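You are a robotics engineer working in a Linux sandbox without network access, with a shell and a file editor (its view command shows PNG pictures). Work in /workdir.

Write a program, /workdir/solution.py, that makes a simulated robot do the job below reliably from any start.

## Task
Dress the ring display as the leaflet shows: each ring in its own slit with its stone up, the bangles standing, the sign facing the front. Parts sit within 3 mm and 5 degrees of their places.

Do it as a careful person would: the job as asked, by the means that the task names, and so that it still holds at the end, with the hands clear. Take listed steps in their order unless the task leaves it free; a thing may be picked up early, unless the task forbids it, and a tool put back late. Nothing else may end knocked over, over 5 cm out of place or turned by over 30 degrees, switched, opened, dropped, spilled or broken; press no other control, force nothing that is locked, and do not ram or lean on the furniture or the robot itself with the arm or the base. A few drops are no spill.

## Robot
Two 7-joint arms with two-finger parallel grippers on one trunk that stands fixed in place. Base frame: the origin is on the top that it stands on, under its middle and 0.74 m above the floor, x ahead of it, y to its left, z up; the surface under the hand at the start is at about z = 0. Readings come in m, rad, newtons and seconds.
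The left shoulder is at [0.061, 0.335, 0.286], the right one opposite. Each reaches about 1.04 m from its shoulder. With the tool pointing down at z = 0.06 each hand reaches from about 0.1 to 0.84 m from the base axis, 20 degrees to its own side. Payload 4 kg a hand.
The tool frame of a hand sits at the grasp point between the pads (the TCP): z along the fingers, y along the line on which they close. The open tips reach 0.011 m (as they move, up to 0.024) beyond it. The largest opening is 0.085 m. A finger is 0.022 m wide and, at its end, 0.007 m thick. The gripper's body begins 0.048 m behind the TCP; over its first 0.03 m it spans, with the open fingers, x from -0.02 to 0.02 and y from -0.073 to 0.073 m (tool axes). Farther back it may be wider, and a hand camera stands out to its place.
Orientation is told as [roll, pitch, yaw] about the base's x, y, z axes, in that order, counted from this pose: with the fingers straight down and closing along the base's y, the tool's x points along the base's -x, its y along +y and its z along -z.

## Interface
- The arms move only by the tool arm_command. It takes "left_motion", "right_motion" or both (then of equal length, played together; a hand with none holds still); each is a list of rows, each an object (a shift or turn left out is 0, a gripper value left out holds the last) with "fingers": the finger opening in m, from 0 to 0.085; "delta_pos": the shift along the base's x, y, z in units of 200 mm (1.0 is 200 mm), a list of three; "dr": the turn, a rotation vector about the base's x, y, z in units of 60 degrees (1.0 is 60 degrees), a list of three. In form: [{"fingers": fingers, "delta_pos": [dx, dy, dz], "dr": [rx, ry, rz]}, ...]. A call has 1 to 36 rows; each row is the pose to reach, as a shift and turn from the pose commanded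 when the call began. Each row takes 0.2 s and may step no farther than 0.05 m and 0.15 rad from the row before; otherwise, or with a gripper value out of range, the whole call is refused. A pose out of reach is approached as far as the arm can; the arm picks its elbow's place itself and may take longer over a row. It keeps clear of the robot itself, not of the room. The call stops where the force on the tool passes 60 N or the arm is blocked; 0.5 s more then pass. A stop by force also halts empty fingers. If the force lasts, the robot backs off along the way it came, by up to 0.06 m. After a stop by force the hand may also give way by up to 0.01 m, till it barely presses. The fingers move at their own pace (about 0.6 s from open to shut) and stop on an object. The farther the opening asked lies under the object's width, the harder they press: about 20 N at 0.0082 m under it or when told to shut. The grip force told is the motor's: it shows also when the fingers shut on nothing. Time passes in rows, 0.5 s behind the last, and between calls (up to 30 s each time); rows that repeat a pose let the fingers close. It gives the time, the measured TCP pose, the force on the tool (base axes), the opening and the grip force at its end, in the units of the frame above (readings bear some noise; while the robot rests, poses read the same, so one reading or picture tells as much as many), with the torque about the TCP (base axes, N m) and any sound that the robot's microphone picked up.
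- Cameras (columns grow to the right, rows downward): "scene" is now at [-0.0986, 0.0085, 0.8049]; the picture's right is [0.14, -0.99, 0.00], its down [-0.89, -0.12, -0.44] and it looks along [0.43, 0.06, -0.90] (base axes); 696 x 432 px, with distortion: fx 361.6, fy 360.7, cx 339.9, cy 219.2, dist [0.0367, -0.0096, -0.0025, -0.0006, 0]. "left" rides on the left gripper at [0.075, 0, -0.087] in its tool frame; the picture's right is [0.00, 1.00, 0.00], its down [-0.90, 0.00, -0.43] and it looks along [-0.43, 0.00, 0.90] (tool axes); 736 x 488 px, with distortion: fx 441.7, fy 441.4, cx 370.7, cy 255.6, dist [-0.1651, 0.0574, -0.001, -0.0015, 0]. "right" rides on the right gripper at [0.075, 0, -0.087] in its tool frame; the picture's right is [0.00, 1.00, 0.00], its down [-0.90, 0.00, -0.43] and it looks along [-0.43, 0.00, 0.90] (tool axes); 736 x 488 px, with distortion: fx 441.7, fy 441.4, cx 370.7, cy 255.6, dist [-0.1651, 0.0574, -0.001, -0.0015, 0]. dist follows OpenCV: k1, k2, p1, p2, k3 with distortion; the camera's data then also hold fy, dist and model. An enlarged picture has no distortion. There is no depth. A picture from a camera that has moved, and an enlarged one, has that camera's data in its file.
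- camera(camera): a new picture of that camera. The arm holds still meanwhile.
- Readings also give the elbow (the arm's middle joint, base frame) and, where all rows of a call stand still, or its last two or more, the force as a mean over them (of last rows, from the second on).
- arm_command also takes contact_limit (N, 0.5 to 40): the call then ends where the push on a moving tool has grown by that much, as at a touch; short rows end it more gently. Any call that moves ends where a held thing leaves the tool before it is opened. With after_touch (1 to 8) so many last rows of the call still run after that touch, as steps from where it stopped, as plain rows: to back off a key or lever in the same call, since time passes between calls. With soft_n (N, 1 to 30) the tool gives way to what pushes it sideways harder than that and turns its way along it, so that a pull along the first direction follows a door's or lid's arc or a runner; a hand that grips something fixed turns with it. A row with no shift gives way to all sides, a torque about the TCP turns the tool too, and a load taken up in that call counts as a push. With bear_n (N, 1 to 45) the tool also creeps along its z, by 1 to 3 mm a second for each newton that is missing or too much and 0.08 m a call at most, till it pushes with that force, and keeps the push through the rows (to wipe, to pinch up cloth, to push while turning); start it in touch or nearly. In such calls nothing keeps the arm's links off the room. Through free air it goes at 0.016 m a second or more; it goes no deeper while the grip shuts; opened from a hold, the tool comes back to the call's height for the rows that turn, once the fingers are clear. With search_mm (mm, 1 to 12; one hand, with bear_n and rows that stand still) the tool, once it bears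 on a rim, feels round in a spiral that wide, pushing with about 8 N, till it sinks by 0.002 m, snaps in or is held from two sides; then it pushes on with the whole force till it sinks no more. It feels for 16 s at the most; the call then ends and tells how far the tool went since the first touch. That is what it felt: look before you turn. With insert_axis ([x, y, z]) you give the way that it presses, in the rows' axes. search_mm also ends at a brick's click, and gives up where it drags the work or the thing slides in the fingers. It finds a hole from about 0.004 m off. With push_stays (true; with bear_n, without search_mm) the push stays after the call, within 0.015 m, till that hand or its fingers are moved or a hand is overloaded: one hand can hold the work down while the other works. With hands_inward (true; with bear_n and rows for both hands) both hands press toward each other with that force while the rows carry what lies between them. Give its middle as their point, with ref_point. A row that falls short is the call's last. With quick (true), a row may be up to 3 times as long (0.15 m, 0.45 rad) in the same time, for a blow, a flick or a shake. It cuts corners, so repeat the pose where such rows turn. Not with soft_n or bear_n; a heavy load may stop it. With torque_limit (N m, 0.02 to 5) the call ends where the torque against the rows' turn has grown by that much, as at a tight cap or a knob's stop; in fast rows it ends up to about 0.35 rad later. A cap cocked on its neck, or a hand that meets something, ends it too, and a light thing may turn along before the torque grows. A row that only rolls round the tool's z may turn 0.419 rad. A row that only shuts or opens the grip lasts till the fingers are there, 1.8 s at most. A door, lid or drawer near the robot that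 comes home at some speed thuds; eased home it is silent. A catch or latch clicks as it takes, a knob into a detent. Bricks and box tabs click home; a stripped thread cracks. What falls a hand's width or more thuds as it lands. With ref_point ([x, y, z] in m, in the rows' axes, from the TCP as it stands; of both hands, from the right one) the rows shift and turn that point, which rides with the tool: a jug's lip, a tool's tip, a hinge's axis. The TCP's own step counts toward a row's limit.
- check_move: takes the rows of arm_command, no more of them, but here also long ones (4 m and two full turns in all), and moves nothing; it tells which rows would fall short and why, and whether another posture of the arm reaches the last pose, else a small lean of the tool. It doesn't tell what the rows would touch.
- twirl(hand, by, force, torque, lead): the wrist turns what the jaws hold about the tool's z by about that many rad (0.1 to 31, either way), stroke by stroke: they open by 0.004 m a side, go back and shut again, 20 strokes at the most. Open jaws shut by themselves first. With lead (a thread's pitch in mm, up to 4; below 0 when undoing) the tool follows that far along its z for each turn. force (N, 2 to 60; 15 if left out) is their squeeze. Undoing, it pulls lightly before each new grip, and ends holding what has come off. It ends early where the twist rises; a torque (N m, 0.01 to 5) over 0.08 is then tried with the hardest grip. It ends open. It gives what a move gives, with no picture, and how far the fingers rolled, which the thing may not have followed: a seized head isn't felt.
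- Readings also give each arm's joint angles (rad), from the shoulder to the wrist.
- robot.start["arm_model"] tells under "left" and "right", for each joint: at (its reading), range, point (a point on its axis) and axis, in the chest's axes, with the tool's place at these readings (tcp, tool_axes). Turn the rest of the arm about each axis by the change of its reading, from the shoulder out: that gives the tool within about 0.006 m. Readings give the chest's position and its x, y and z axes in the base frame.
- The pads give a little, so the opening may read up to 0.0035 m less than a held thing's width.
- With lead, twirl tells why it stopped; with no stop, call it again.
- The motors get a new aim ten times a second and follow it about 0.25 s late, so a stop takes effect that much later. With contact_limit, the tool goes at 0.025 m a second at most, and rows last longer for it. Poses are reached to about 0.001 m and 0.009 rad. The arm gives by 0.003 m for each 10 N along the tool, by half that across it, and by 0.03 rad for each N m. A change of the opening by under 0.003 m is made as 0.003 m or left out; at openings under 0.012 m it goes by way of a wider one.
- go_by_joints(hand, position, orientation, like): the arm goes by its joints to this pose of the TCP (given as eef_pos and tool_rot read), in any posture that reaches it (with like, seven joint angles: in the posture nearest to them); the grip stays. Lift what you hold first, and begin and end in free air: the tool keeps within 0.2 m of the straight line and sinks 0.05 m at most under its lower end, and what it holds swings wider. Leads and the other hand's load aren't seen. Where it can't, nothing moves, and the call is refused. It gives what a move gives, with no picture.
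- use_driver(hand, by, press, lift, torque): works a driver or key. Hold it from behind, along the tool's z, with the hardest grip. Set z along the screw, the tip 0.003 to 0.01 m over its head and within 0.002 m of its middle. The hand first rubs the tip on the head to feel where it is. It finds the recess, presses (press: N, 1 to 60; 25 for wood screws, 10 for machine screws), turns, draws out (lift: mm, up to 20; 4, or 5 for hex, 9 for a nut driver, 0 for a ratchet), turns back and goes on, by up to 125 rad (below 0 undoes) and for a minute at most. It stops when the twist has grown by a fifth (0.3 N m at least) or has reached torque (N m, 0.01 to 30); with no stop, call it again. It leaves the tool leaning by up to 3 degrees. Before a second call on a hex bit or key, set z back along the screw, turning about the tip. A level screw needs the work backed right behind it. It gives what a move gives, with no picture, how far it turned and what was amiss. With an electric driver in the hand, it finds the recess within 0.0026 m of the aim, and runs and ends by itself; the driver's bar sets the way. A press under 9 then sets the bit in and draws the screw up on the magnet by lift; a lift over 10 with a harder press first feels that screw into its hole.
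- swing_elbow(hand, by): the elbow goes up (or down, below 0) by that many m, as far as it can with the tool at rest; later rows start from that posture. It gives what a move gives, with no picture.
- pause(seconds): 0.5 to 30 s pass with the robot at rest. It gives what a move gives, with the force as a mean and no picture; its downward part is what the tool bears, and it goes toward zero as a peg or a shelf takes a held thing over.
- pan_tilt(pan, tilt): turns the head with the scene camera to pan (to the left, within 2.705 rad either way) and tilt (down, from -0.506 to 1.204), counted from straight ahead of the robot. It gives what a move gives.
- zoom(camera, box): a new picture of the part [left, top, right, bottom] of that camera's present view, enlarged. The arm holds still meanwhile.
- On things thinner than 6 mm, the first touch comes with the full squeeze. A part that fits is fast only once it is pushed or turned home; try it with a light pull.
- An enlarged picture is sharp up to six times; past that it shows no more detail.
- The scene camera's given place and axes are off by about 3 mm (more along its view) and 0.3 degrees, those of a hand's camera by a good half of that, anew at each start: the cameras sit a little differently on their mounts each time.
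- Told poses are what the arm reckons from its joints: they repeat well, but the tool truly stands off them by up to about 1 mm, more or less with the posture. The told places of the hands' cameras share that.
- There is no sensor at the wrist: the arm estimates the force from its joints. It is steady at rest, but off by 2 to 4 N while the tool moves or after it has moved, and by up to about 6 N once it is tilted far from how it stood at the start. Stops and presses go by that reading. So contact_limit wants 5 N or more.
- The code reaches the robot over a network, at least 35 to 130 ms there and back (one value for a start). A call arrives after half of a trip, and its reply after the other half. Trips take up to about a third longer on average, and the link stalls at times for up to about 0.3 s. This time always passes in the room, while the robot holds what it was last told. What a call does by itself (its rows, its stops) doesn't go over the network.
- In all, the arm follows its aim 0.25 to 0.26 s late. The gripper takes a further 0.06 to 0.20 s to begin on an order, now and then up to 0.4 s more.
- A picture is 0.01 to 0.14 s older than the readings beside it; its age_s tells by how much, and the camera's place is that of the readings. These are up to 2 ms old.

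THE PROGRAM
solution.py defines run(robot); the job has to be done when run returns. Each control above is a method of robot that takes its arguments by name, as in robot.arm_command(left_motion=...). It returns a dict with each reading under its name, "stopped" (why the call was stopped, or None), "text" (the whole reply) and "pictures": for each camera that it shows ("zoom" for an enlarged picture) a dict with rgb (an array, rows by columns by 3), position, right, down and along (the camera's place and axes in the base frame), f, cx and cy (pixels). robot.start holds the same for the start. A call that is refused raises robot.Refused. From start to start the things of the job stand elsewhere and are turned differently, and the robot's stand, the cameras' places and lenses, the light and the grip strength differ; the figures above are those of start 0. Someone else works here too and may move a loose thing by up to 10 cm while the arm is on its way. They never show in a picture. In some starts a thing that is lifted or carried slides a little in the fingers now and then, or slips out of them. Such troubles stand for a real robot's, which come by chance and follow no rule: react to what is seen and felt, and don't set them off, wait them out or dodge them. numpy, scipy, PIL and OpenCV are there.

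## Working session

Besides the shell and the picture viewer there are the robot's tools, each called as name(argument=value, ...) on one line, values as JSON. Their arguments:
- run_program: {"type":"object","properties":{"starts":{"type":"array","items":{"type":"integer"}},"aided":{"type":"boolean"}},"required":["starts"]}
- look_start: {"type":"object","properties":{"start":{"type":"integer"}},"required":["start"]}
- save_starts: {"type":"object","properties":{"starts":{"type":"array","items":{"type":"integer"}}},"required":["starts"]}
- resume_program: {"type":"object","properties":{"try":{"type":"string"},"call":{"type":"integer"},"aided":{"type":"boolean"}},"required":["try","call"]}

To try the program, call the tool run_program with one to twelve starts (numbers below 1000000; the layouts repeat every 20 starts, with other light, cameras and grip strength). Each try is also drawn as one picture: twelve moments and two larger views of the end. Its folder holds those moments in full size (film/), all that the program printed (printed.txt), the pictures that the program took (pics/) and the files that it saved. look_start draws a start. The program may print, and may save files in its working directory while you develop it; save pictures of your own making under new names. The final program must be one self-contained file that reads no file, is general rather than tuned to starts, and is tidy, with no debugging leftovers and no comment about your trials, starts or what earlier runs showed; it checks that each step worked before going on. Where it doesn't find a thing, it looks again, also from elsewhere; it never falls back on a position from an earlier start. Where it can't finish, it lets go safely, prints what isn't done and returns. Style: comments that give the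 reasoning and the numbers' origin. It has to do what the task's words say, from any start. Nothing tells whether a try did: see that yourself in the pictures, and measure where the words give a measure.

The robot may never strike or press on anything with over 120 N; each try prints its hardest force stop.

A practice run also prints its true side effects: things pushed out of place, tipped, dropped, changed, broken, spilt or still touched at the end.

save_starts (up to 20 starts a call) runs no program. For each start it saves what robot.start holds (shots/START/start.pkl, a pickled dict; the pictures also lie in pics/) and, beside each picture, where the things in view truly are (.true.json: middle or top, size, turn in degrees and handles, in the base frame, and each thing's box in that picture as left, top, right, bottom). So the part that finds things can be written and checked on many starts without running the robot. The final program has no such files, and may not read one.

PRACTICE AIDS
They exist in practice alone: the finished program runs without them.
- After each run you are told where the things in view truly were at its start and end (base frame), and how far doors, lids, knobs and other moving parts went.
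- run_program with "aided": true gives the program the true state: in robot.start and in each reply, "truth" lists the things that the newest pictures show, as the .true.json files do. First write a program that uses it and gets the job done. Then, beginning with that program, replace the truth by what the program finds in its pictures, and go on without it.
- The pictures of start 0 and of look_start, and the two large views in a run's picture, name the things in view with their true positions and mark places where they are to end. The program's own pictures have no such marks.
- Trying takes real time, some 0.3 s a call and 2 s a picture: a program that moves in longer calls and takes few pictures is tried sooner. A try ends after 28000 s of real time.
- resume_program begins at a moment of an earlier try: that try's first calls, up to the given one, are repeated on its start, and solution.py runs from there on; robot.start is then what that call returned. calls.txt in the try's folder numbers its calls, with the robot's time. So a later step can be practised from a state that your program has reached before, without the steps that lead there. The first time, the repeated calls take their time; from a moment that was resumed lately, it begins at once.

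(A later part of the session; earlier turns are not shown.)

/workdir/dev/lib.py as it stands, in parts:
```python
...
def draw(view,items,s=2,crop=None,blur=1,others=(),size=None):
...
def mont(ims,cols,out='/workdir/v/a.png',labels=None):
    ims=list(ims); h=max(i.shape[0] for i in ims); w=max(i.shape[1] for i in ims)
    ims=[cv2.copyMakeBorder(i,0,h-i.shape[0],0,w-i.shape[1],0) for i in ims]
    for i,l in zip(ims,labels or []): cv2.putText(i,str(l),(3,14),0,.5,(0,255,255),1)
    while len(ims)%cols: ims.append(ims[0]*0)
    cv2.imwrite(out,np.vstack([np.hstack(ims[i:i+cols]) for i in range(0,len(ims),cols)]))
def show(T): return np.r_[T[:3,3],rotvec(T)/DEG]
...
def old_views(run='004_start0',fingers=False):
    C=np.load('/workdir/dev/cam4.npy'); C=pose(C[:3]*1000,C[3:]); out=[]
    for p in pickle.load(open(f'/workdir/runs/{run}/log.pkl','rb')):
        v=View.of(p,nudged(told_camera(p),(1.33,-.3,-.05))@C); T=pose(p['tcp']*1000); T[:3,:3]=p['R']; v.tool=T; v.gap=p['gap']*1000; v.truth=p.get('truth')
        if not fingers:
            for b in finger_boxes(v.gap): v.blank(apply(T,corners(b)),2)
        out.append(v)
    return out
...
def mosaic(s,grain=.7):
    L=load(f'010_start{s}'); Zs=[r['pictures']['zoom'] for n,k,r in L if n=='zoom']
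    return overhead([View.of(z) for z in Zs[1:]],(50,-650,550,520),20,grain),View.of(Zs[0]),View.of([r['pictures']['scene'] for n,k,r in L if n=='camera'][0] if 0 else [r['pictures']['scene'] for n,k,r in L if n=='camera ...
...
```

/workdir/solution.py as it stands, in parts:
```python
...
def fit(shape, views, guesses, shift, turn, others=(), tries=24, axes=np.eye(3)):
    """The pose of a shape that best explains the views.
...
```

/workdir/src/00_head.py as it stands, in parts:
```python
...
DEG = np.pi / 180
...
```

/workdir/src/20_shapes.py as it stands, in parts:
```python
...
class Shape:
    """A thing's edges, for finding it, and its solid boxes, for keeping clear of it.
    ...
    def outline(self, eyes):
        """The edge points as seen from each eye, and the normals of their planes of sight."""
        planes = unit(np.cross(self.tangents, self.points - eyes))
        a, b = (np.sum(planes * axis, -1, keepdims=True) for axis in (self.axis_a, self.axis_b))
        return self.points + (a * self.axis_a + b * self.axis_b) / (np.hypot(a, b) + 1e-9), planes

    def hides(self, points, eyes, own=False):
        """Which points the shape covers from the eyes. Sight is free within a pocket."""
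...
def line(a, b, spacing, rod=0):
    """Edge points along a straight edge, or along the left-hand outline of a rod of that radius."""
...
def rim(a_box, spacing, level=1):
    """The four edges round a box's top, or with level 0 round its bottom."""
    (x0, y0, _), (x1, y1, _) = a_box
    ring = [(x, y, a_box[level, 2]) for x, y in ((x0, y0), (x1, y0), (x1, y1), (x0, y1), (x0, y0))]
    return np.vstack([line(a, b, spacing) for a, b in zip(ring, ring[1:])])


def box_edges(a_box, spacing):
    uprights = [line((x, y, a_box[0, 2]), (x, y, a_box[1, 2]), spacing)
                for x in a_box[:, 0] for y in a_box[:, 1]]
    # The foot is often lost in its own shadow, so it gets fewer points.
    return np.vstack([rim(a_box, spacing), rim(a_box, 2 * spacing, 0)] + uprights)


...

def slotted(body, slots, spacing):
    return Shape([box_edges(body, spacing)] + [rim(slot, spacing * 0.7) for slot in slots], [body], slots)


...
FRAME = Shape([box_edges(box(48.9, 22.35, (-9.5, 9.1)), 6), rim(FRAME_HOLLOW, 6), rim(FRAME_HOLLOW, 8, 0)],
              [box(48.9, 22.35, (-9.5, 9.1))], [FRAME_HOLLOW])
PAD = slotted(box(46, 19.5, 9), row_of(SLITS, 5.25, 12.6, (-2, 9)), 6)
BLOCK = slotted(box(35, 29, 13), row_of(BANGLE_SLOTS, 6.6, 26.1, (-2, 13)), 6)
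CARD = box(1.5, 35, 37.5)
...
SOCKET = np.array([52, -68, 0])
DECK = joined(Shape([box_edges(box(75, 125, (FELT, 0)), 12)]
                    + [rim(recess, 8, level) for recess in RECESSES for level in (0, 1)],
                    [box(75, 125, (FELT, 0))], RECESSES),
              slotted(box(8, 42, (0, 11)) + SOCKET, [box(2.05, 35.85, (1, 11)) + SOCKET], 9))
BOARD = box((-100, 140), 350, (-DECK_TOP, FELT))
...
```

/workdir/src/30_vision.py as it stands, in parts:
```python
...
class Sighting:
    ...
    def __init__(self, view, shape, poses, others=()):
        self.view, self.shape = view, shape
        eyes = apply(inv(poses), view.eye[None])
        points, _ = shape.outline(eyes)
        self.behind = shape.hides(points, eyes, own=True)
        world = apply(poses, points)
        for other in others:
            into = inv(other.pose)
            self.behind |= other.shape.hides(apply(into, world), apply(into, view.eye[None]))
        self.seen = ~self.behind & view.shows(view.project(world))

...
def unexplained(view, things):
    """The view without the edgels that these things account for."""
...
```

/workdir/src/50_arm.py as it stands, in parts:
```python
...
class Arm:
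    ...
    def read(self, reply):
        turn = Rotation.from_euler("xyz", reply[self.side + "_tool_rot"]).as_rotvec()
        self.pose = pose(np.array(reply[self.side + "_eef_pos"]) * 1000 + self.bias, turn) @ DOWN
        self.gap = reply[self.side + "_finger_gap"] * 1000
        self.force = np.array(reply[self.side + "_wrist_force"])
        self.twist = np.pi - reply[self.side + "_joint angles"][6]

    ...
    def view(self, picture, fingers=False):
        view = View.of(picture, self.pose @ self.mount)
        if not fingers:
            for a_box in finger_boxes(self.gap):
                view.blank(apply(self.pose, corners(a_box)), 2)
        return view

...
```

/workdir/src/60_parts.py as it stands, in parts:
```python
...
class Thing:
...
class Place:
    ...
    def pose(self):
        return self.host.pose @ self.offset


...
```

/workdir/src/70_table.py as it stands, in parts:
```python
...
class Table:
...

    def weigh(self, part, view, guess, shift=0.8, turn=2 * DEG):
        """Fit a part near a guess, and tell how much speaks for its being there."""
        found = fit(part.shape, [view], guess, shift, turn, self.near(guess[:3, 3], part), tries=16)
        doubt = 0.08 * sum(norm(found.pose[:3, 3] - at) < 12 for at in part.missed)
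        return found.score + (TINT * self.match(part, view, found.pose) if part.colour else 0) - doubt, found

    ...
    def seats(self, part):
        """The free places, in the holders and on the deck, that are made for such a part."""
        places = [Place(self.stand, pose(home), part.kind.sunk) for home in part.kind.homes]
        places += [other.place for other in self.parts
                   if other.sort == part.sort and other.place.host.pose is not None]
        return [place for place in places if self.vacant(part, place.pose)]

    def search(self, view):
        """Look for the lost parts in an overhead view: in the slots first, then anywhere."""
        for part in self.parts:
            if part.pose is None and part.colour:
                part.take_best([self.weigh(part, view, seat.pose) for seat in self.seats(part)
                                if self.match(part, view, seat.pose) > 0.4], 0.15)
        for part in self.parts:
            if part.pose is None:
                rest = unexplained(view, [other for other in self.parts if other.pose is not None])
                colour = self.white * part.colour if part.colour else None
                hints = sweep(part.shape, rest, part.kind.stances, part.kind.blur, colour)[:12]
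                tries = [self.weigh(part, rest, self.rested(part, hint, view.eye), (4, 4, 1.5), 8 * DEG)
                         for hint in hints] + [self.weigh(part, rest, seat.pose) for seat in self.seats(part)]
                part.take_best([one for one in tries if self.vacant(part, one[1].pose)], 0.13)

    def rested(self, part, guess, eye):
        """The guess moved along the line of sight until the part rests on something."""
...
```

View /workdir/v/a.png

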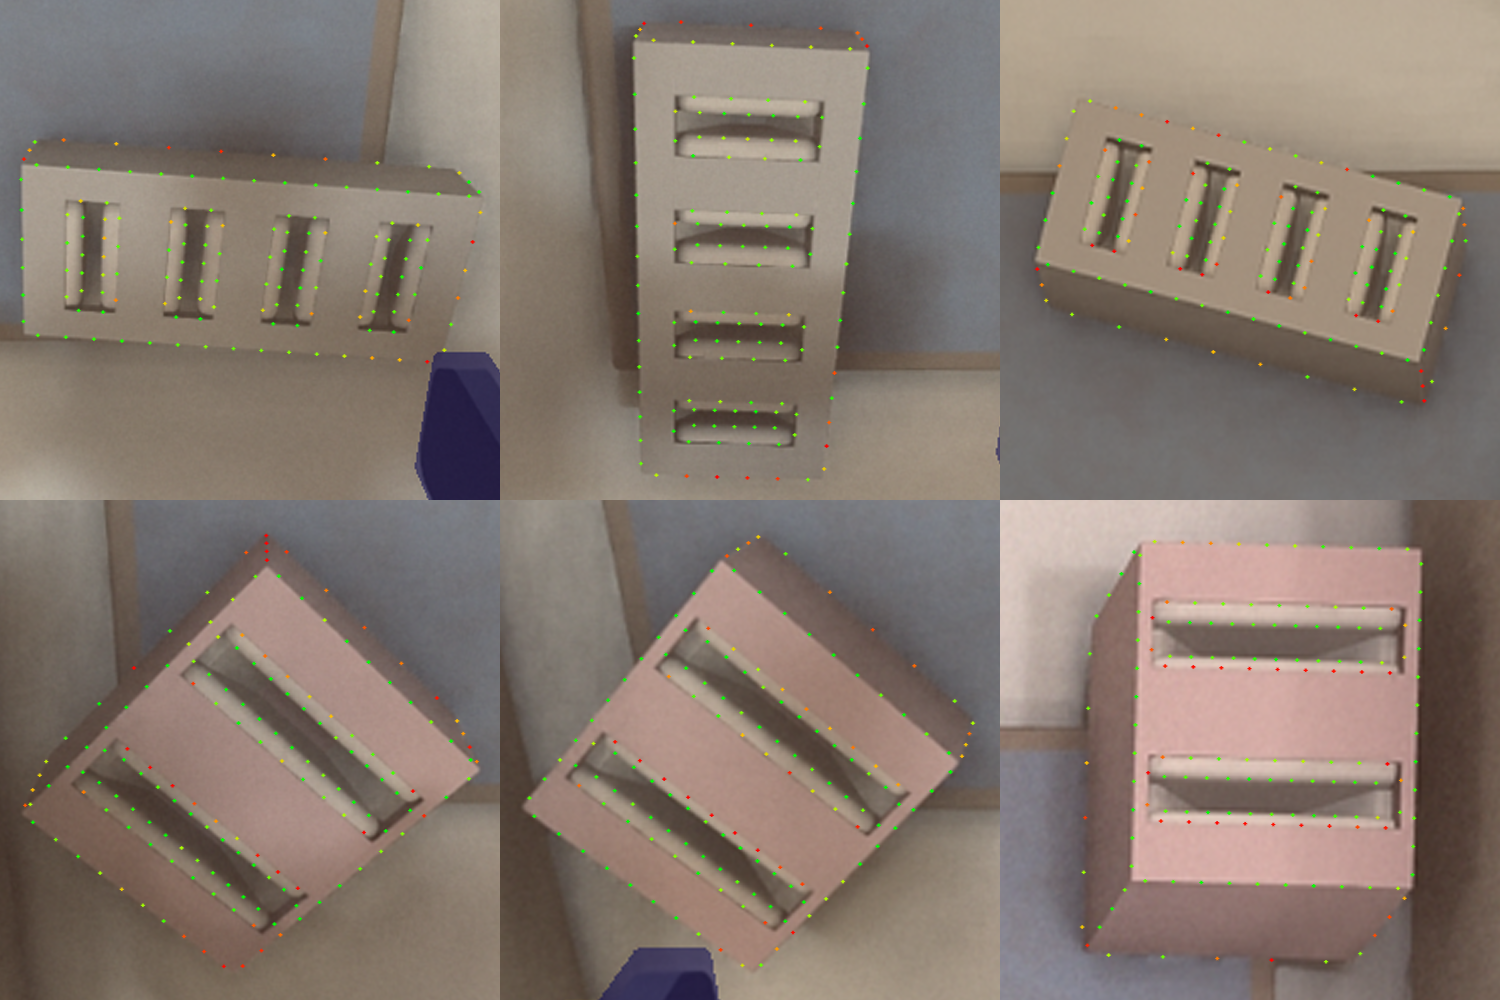

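```bash
cd /workdir && python - <<'E'
s=open('src/20_shapes.py').read()
s=s.replace('''def slotted(body, slots, spacing):
    return Shape([box_edges(body, spacing)] + [rim(slot, spacing * 0.7) for slot in slots], [body], slots)
''','''def slotted(body, slots, spacing, lined=False):
    """A box with slots in its top. A lined slot has a rolled lip along either side."""
    edges = [box_edges(body, spacing)] + [rim(slot, spacing) for slot in slots]
    for (x0, y0, _), (x1, y1, top) in slots if lined else ():
        edges += [line((x1 - 2, y0 + 2, top - 1.4), (x1 - 2, y1 - 2, top - 1.4), 0.7 * spacing, 1),
                  line((x0 + 2, y1 - 2, top - 1.4), (x0 + 2, y0 + 2, top - 1.4), 0.7 * spacing, 1)]
    return Shape(edges, [body], slots)
''').replace("(-2, 9)), 6)","(-2, 9)), 6, lined=True)").replace("(-2, 13)), 6)","(-2, 13)), 6, lined=True)").replace("+ SOCKET], 9))","+ SOCKET], 7))")
open('src/20_shapes.py','w').write(s)
t=open('src/70_table.py').read()
t=t.replace('''    def weigh(self, part, view, guess, shift=0.8, turn=2 * DEG):''','''    def weigh(self, part, view, guess, shift=0.8, turn=2 * DEG, tries=12):''').replace("part), tries=16)","part), tries)")
t=t.replace('''                tries = [self.weigh(part, rest, self.rested(part, hint, view.eye), (4, 4, 1.5), 8 * DEG)
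                         for hint in hints] + [self.weigh(part, rest, seat.pose) for seat in self.seats(part)]
''','''                rough = [self.weigh(part, rest, self.rested(part, hint, view.eye), (3, 3, 1.5), 6 * DEG)
                         for hint in hints]
                # A closer try at the first hint and at the best two of the rough fits.
                rough = rough[:1] + sorted(rough[1:], key=lambda one: -one[0])[:2]
                tries = [self.weigh(part, rest, self.rested(part, found.pose, view.eye), (3, 3, 1.5), 8 * DEG, 60)
                         for _, found in rough] + [self.weigh(part, rest, seat.pose) for seat in self.seats(part)]
''')
open('src/70_table.py','w').write(t)
E
cd dev; python t15.py | sed 's/[a-z]* ring \[[^;]*-1.00;//g;s/gold bangle.*sign/sign/'
```

```text
24 [ 271.44 -101.4    24.1    -0.     -0.      0.03] [200. 175. 138.] t 19.6
    frame [ 2 -1  0] tilt 5/0 ev 0.38/0.21; frame [ 3 -1 -1] tilt 1/0 ev 0.35/0.21; pad [ 3 -2  0] tilt 1/0 ev 0.40/0.06; pad [ 3 -1 -1] tilt 2/0 ev 0.34/0.14;   pink ring [ 3 -2 -1] tilt 81/80 ev 0.48/0.27;      block [ 4 -2 -1] tilt 0/0 ev 0.39/0.07; sign [ 3 -1  0] tilt 4/3 ev 0.27/0.22
25 [268.59   1.35  24.1    0.     0.     0.05] [184. 157. 121.] t 19.9
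    frame [ 1  1 -2] tilt 0/0 ev 0.25/0.14; frame [  15 -107   15] tilt 3/0 ev 0.19/0.16; pad [0 1 0] tilt 1/0 ev 0.42/0.17; pad [ 1  2 -1] tilt 1/0 ev 0.36/0.18;        blue ring [ 1  1 -1] tilt 83/80 ev 0.38/0.24; block [ 1  1 -1] tilt 0/0 ev 0.41/0.08; sign [0 1 0] tilt 4/3 ev 0.26/0.21
29 [221.11 -95.96  24.1    0.     0.     0.13] [217.  196.  160.5] t 16.6
    frame [2 5 0] tilt 7/0 ev 0.35/0.13; frame [ 2  4 -2] tilt 0/0 ev 0.34/0.13; pad [ 2  4 -1] tilt 7/7 ev 0.37/0.21; pad [2 4 1] tilt 1/0 ev 0.33/0.04;         block [ 4  4 -2] tilt 0/0 ev 0.37/0.08; sign [3 4 0] tilt 3/3 ev 0.30/0.22
31 [265.95  54.28  24.1   -0.     0.    -0.12] [210. 190. 156.] t 16.9
    frame [-2  4  0] tilt 5/0 ev 0.46/0.17; frame [-2  4 -1] tilt 8/7 ev 0.28/0.20; pad [-1  4 -2] tilt 13/13 ev 0.32/0.06; pad [-2  4 -1] tilt 8/8 ev 0.31/0.07;         block [-3  3 -1] tilt 11/11 ev 0.34/0.12; sign [-3  4  0] tilt 4/3 ev 0.26/0.21
34 [269.5   -0.24  24.1    0.     0.    -0.18] [217. 189. 162.] t 19.8
    frame [1 0 0] tilt 5/0 ev 0.43/0.13; frame [3 2 0] tilt 21/9 ev 0.36/0.14; pad [ 1 -1  0] tilt 2/0 ev 0.36/0.19; pad [ 3 -1 -1] tilt 8/9 ev 0.32/0.04;       green ring [1 0 0] tilt 35/32 ev 0.40/0.35;  block [ 1 -1 -2] tilt 0/0 ev 0.28/0.10; sign [ 1 -1  0] tilt 4/4 ev 0.24/0.21
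38 [269.59   1.5   24.1    0.    -0.    -0.03] [228. 199. 154.] t 17.3
    frame [ 2  1 -1] tilt 1/0 ev 0.35/0.21; frame [ 2  2 -2] tilt 0/0 ev 0.34/0.22; pad [ 2  1 -1] tilt 0/0 ev 0.44/0.21; pad [ 2  2 -1] tilt 14/15 ev 0.39/0.20;         block [ 2  1 -2] tilt 0/0 ev 0.44/0.09; sign [1 1 0] tilt 4/3 ev 0.29/0.22
```

```bash
cd /workdir/dev && cat > t16.py <<'E'
from lib import *
ims=[]
for s,c in ((25,(416,347,12)),(34,(163,182,20)),(29,(244,82,20))):
    m=mosaic(s)[0]; f=fit(FRAME,[m],pose(c,Z*np.arange(0,3.1,.15)[:,None]),3,8*DEG,tries=200); print(show(f.pose),f.quality,f.score); ims.append(draw(m,[(FRAME,f.pose)],crop=12,size=520))
V=old_views('004_start0')
for i,c in ((31,(266,194,19)),(32,(266,194,19)),(31,(190,286,19))):
    f=fit(FRAME,[V[i]],pose(c,Z*np.arange(0,3.1,.15)[:,None]),3,8*DEG,tries=200); print(show(f.pose),f.quality,f.score); ims.append(draw(V[i],[(FRAME,f.pose)],crop=12,size=520))
mont(ims,3)
E
python t16.py
```

```text
[418.61 348.48  13.74  12.8    0.99 167.82] 0.6547352688145996 0.27211386403983184
[162.56 181.79  15.66  11.82 -15.78   1.41] 0.7591980954729528 0.3897232997755648
[244.1   82.9   17.78  -2.15 -12.1  171.44] 0.7273640041893514 0.3669154026837825
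[265.81 194.08  18.16  -0.18  -0.05  -2.45] 0.7354665802845457 0.32472719324468546
[266.09 193.77  18.22  -0.78   0.04  -2.35] 0.6705959856801101 0.29916547914584674
[190.28 285.35  18.82  -0.6    1.03  42.36] 0.7114667560967297 0.1470550273813513
```

View /workdir/v/a.png

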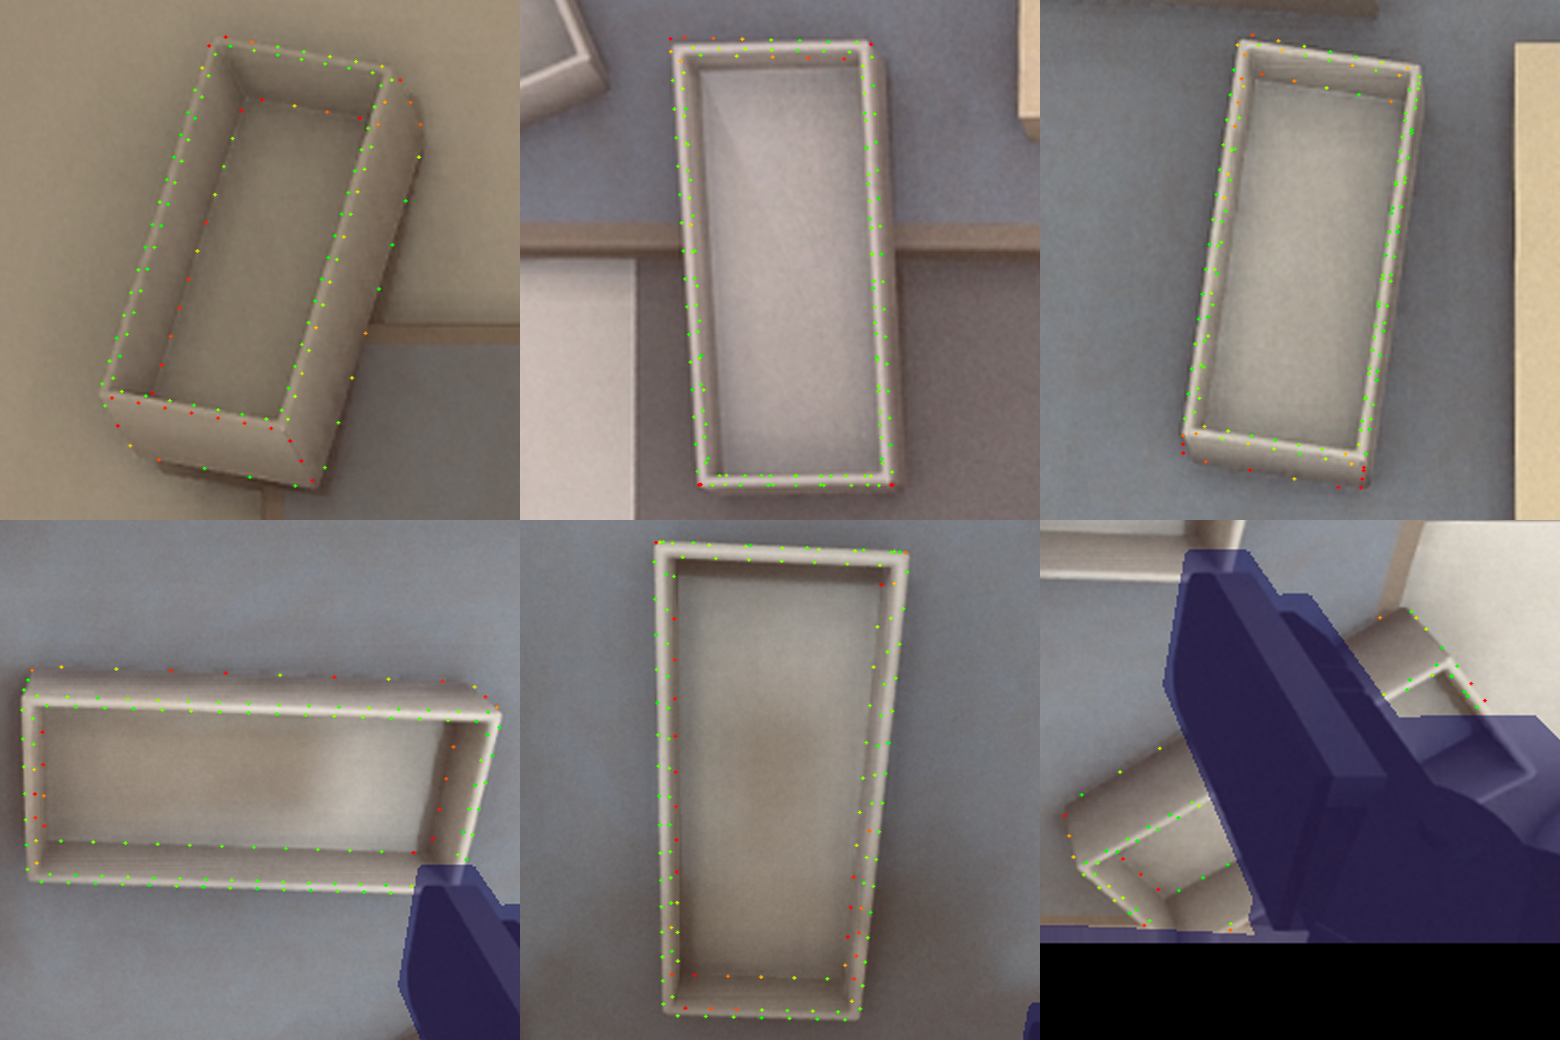

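```bash
cd /workdir && python - <<'E'
v=open('src/30_vision.py').read()
v=v.replace('''        points, _ = shape.outline(eyes)
        self.behind = shape.hides(points, eyes, own=True)
''','''        points, planes = shape.outline(eyes)
        # An edge that only just peeps out would borrow the support of the edge before it.
        aside = 0.09 * norm(eyes, axis=-1, keepdims=True) * planes
        self.behind = shape.hides(points, eyes + aside, own=True) | shape.hides(points, eyes - aside, own=True)
''')
open('src/30_vision.py','w').write(v)
t=open('src/70_table.py').read()
t=t.replace("rest = unexplained(view, [other for other in self.parts if other.pose is not None])","rest = unexplained(view, [Thing(\"deck\", DECK, self.stand.pose)]\n                                   + [other for other in self.parts if other.pose is not None])")
open('src/70_table.py','w').write(t)
E
cd dev; python t15.py | sed 's/[a-z]* ring \[[^;]*-1.00;//g;s/gold bangle.*sign/sign/'
```

```text
24 [ 271.44 -101.4    24.1    -0.     -0.      0.03] [200. 175. 138.] t 22.0
    frame [ 3 -1 -2] tilt 0/0 ev 0.36/0.20; frame [ 3 -2 -2] tilt 1/0 ev 0.36/0.06; pad [ 3 -1  0] tilt 1/0 ev 0.40/0.04; pad [ 3 -1 -1] tilt 1/0 ev 0.33/0.07;   pink ring [ 3 -2 -1] tilt 82/80 ev 0.48/0.26;      block [ 4 -2 -1] tilt 0/0 ev 0.39/0.05; sign [ 3 -1  0] tilt 4/3 ev 0.27/0.21
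25 [268.59   1.34  24.1    0.     0.     0.05] [184. 157. 121.] t 20.9
    frame [ 1  1 -2] tilt 0/0 ev 0.24/0.09; frame [-1  0  2] tilt 9/9 ev 0.26/0.09; pad [0 1 0] tilt 2/0 ev 0.42/0.17; pad [ 0  1 -1] tilt 1/0 ev 0.36/0.18;        blue ring [1 1 0] tilt 83/80 ev 0.43/0.23; block [ 1  1 -2] tilt 0/0 ev 0.41/0.03; sign [0 1 0] tilt 4/3 ev 0.23/0.21
29 [221.11 -95.95  24.1    0.     0.     0.13] [217. 196. 160.] t 18.1
    frame [ 3  4 -2] tilt 1/0 ev 0.35/0.10; frame [ 2  4 -2] tilt 0/0 ev 0.34/0.10; pad [ 2  4 -1] tilt 7/7 ev 0.36/0.21; pad [2 4 0] tilt 2/0 ev 0.33/0.04;         block [ 4  4 -2] tilt 0/0 ev 0.35/0.03; sign [2 4 0] tilt 3/3 ev 0.29/0.24
31 [265.95  54.27  24.1   -0.     0.    -0.12] [210. 190. 156.] t 17.9
    frame [-2  4  0] tilt 3/0 ev 0.39/0.04; frame [-2  4 -1] tilt 8/7 ev 0.28/0.04; pad [-1  4 -2] tilt 13/13 ev 0.31/0.03; pad [-2  4 -1] tilt 8/8 ev 0.31/0.03;         block [-3  4 -1] tilt 10/11 ev 0.34/0.08; sign [-3  4  0] tilt 4/3 ev 0.26/0.21
34 [269.5   -0.25  24.1    0.     0.    -0.18] [217. 189. 162.] t 21.3
    frame [ 2 -1 -1] tilt 1/0 ev 0.40/0.16; frame [1 0 0] tilt 9/9 ev 0.37/0.16; pad [ 2 -1 -1] tilt 1/0 ev 0.35/0.20; pad [ 3 -1 -1] tilt 8/9 ev 0.32/0.01;       green ring [1 0 0] tilt 36/32 ev 0.39/0.36;  block [ 1 -1 -2] tilt 0/0 ev 0.28/0.10; sign [ 1 -1  0] tilt 4/4 ev 0.21/0.21
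38 [269.59   1.49  24.1    0.    -0.    -0.03] [228. 199. 154.] t 18.6
    frame [ 1  1 -1] tilt 1/0 ev 0.35/0.11; frame [ 2  1 -1] tilt 0/0 ev 0.34/0.11; pad [ 2  2 -1] tilt 0/0 ev 0.43/0.21; pad [ 2  2 -1] tilt 14/15 ev 0.39/0.19;         block [ 2  1 -2] tilt 0/0 ev 0.43/0.02; sign [1 1 0] tilt 4/3 ev 0.26/0.22
```

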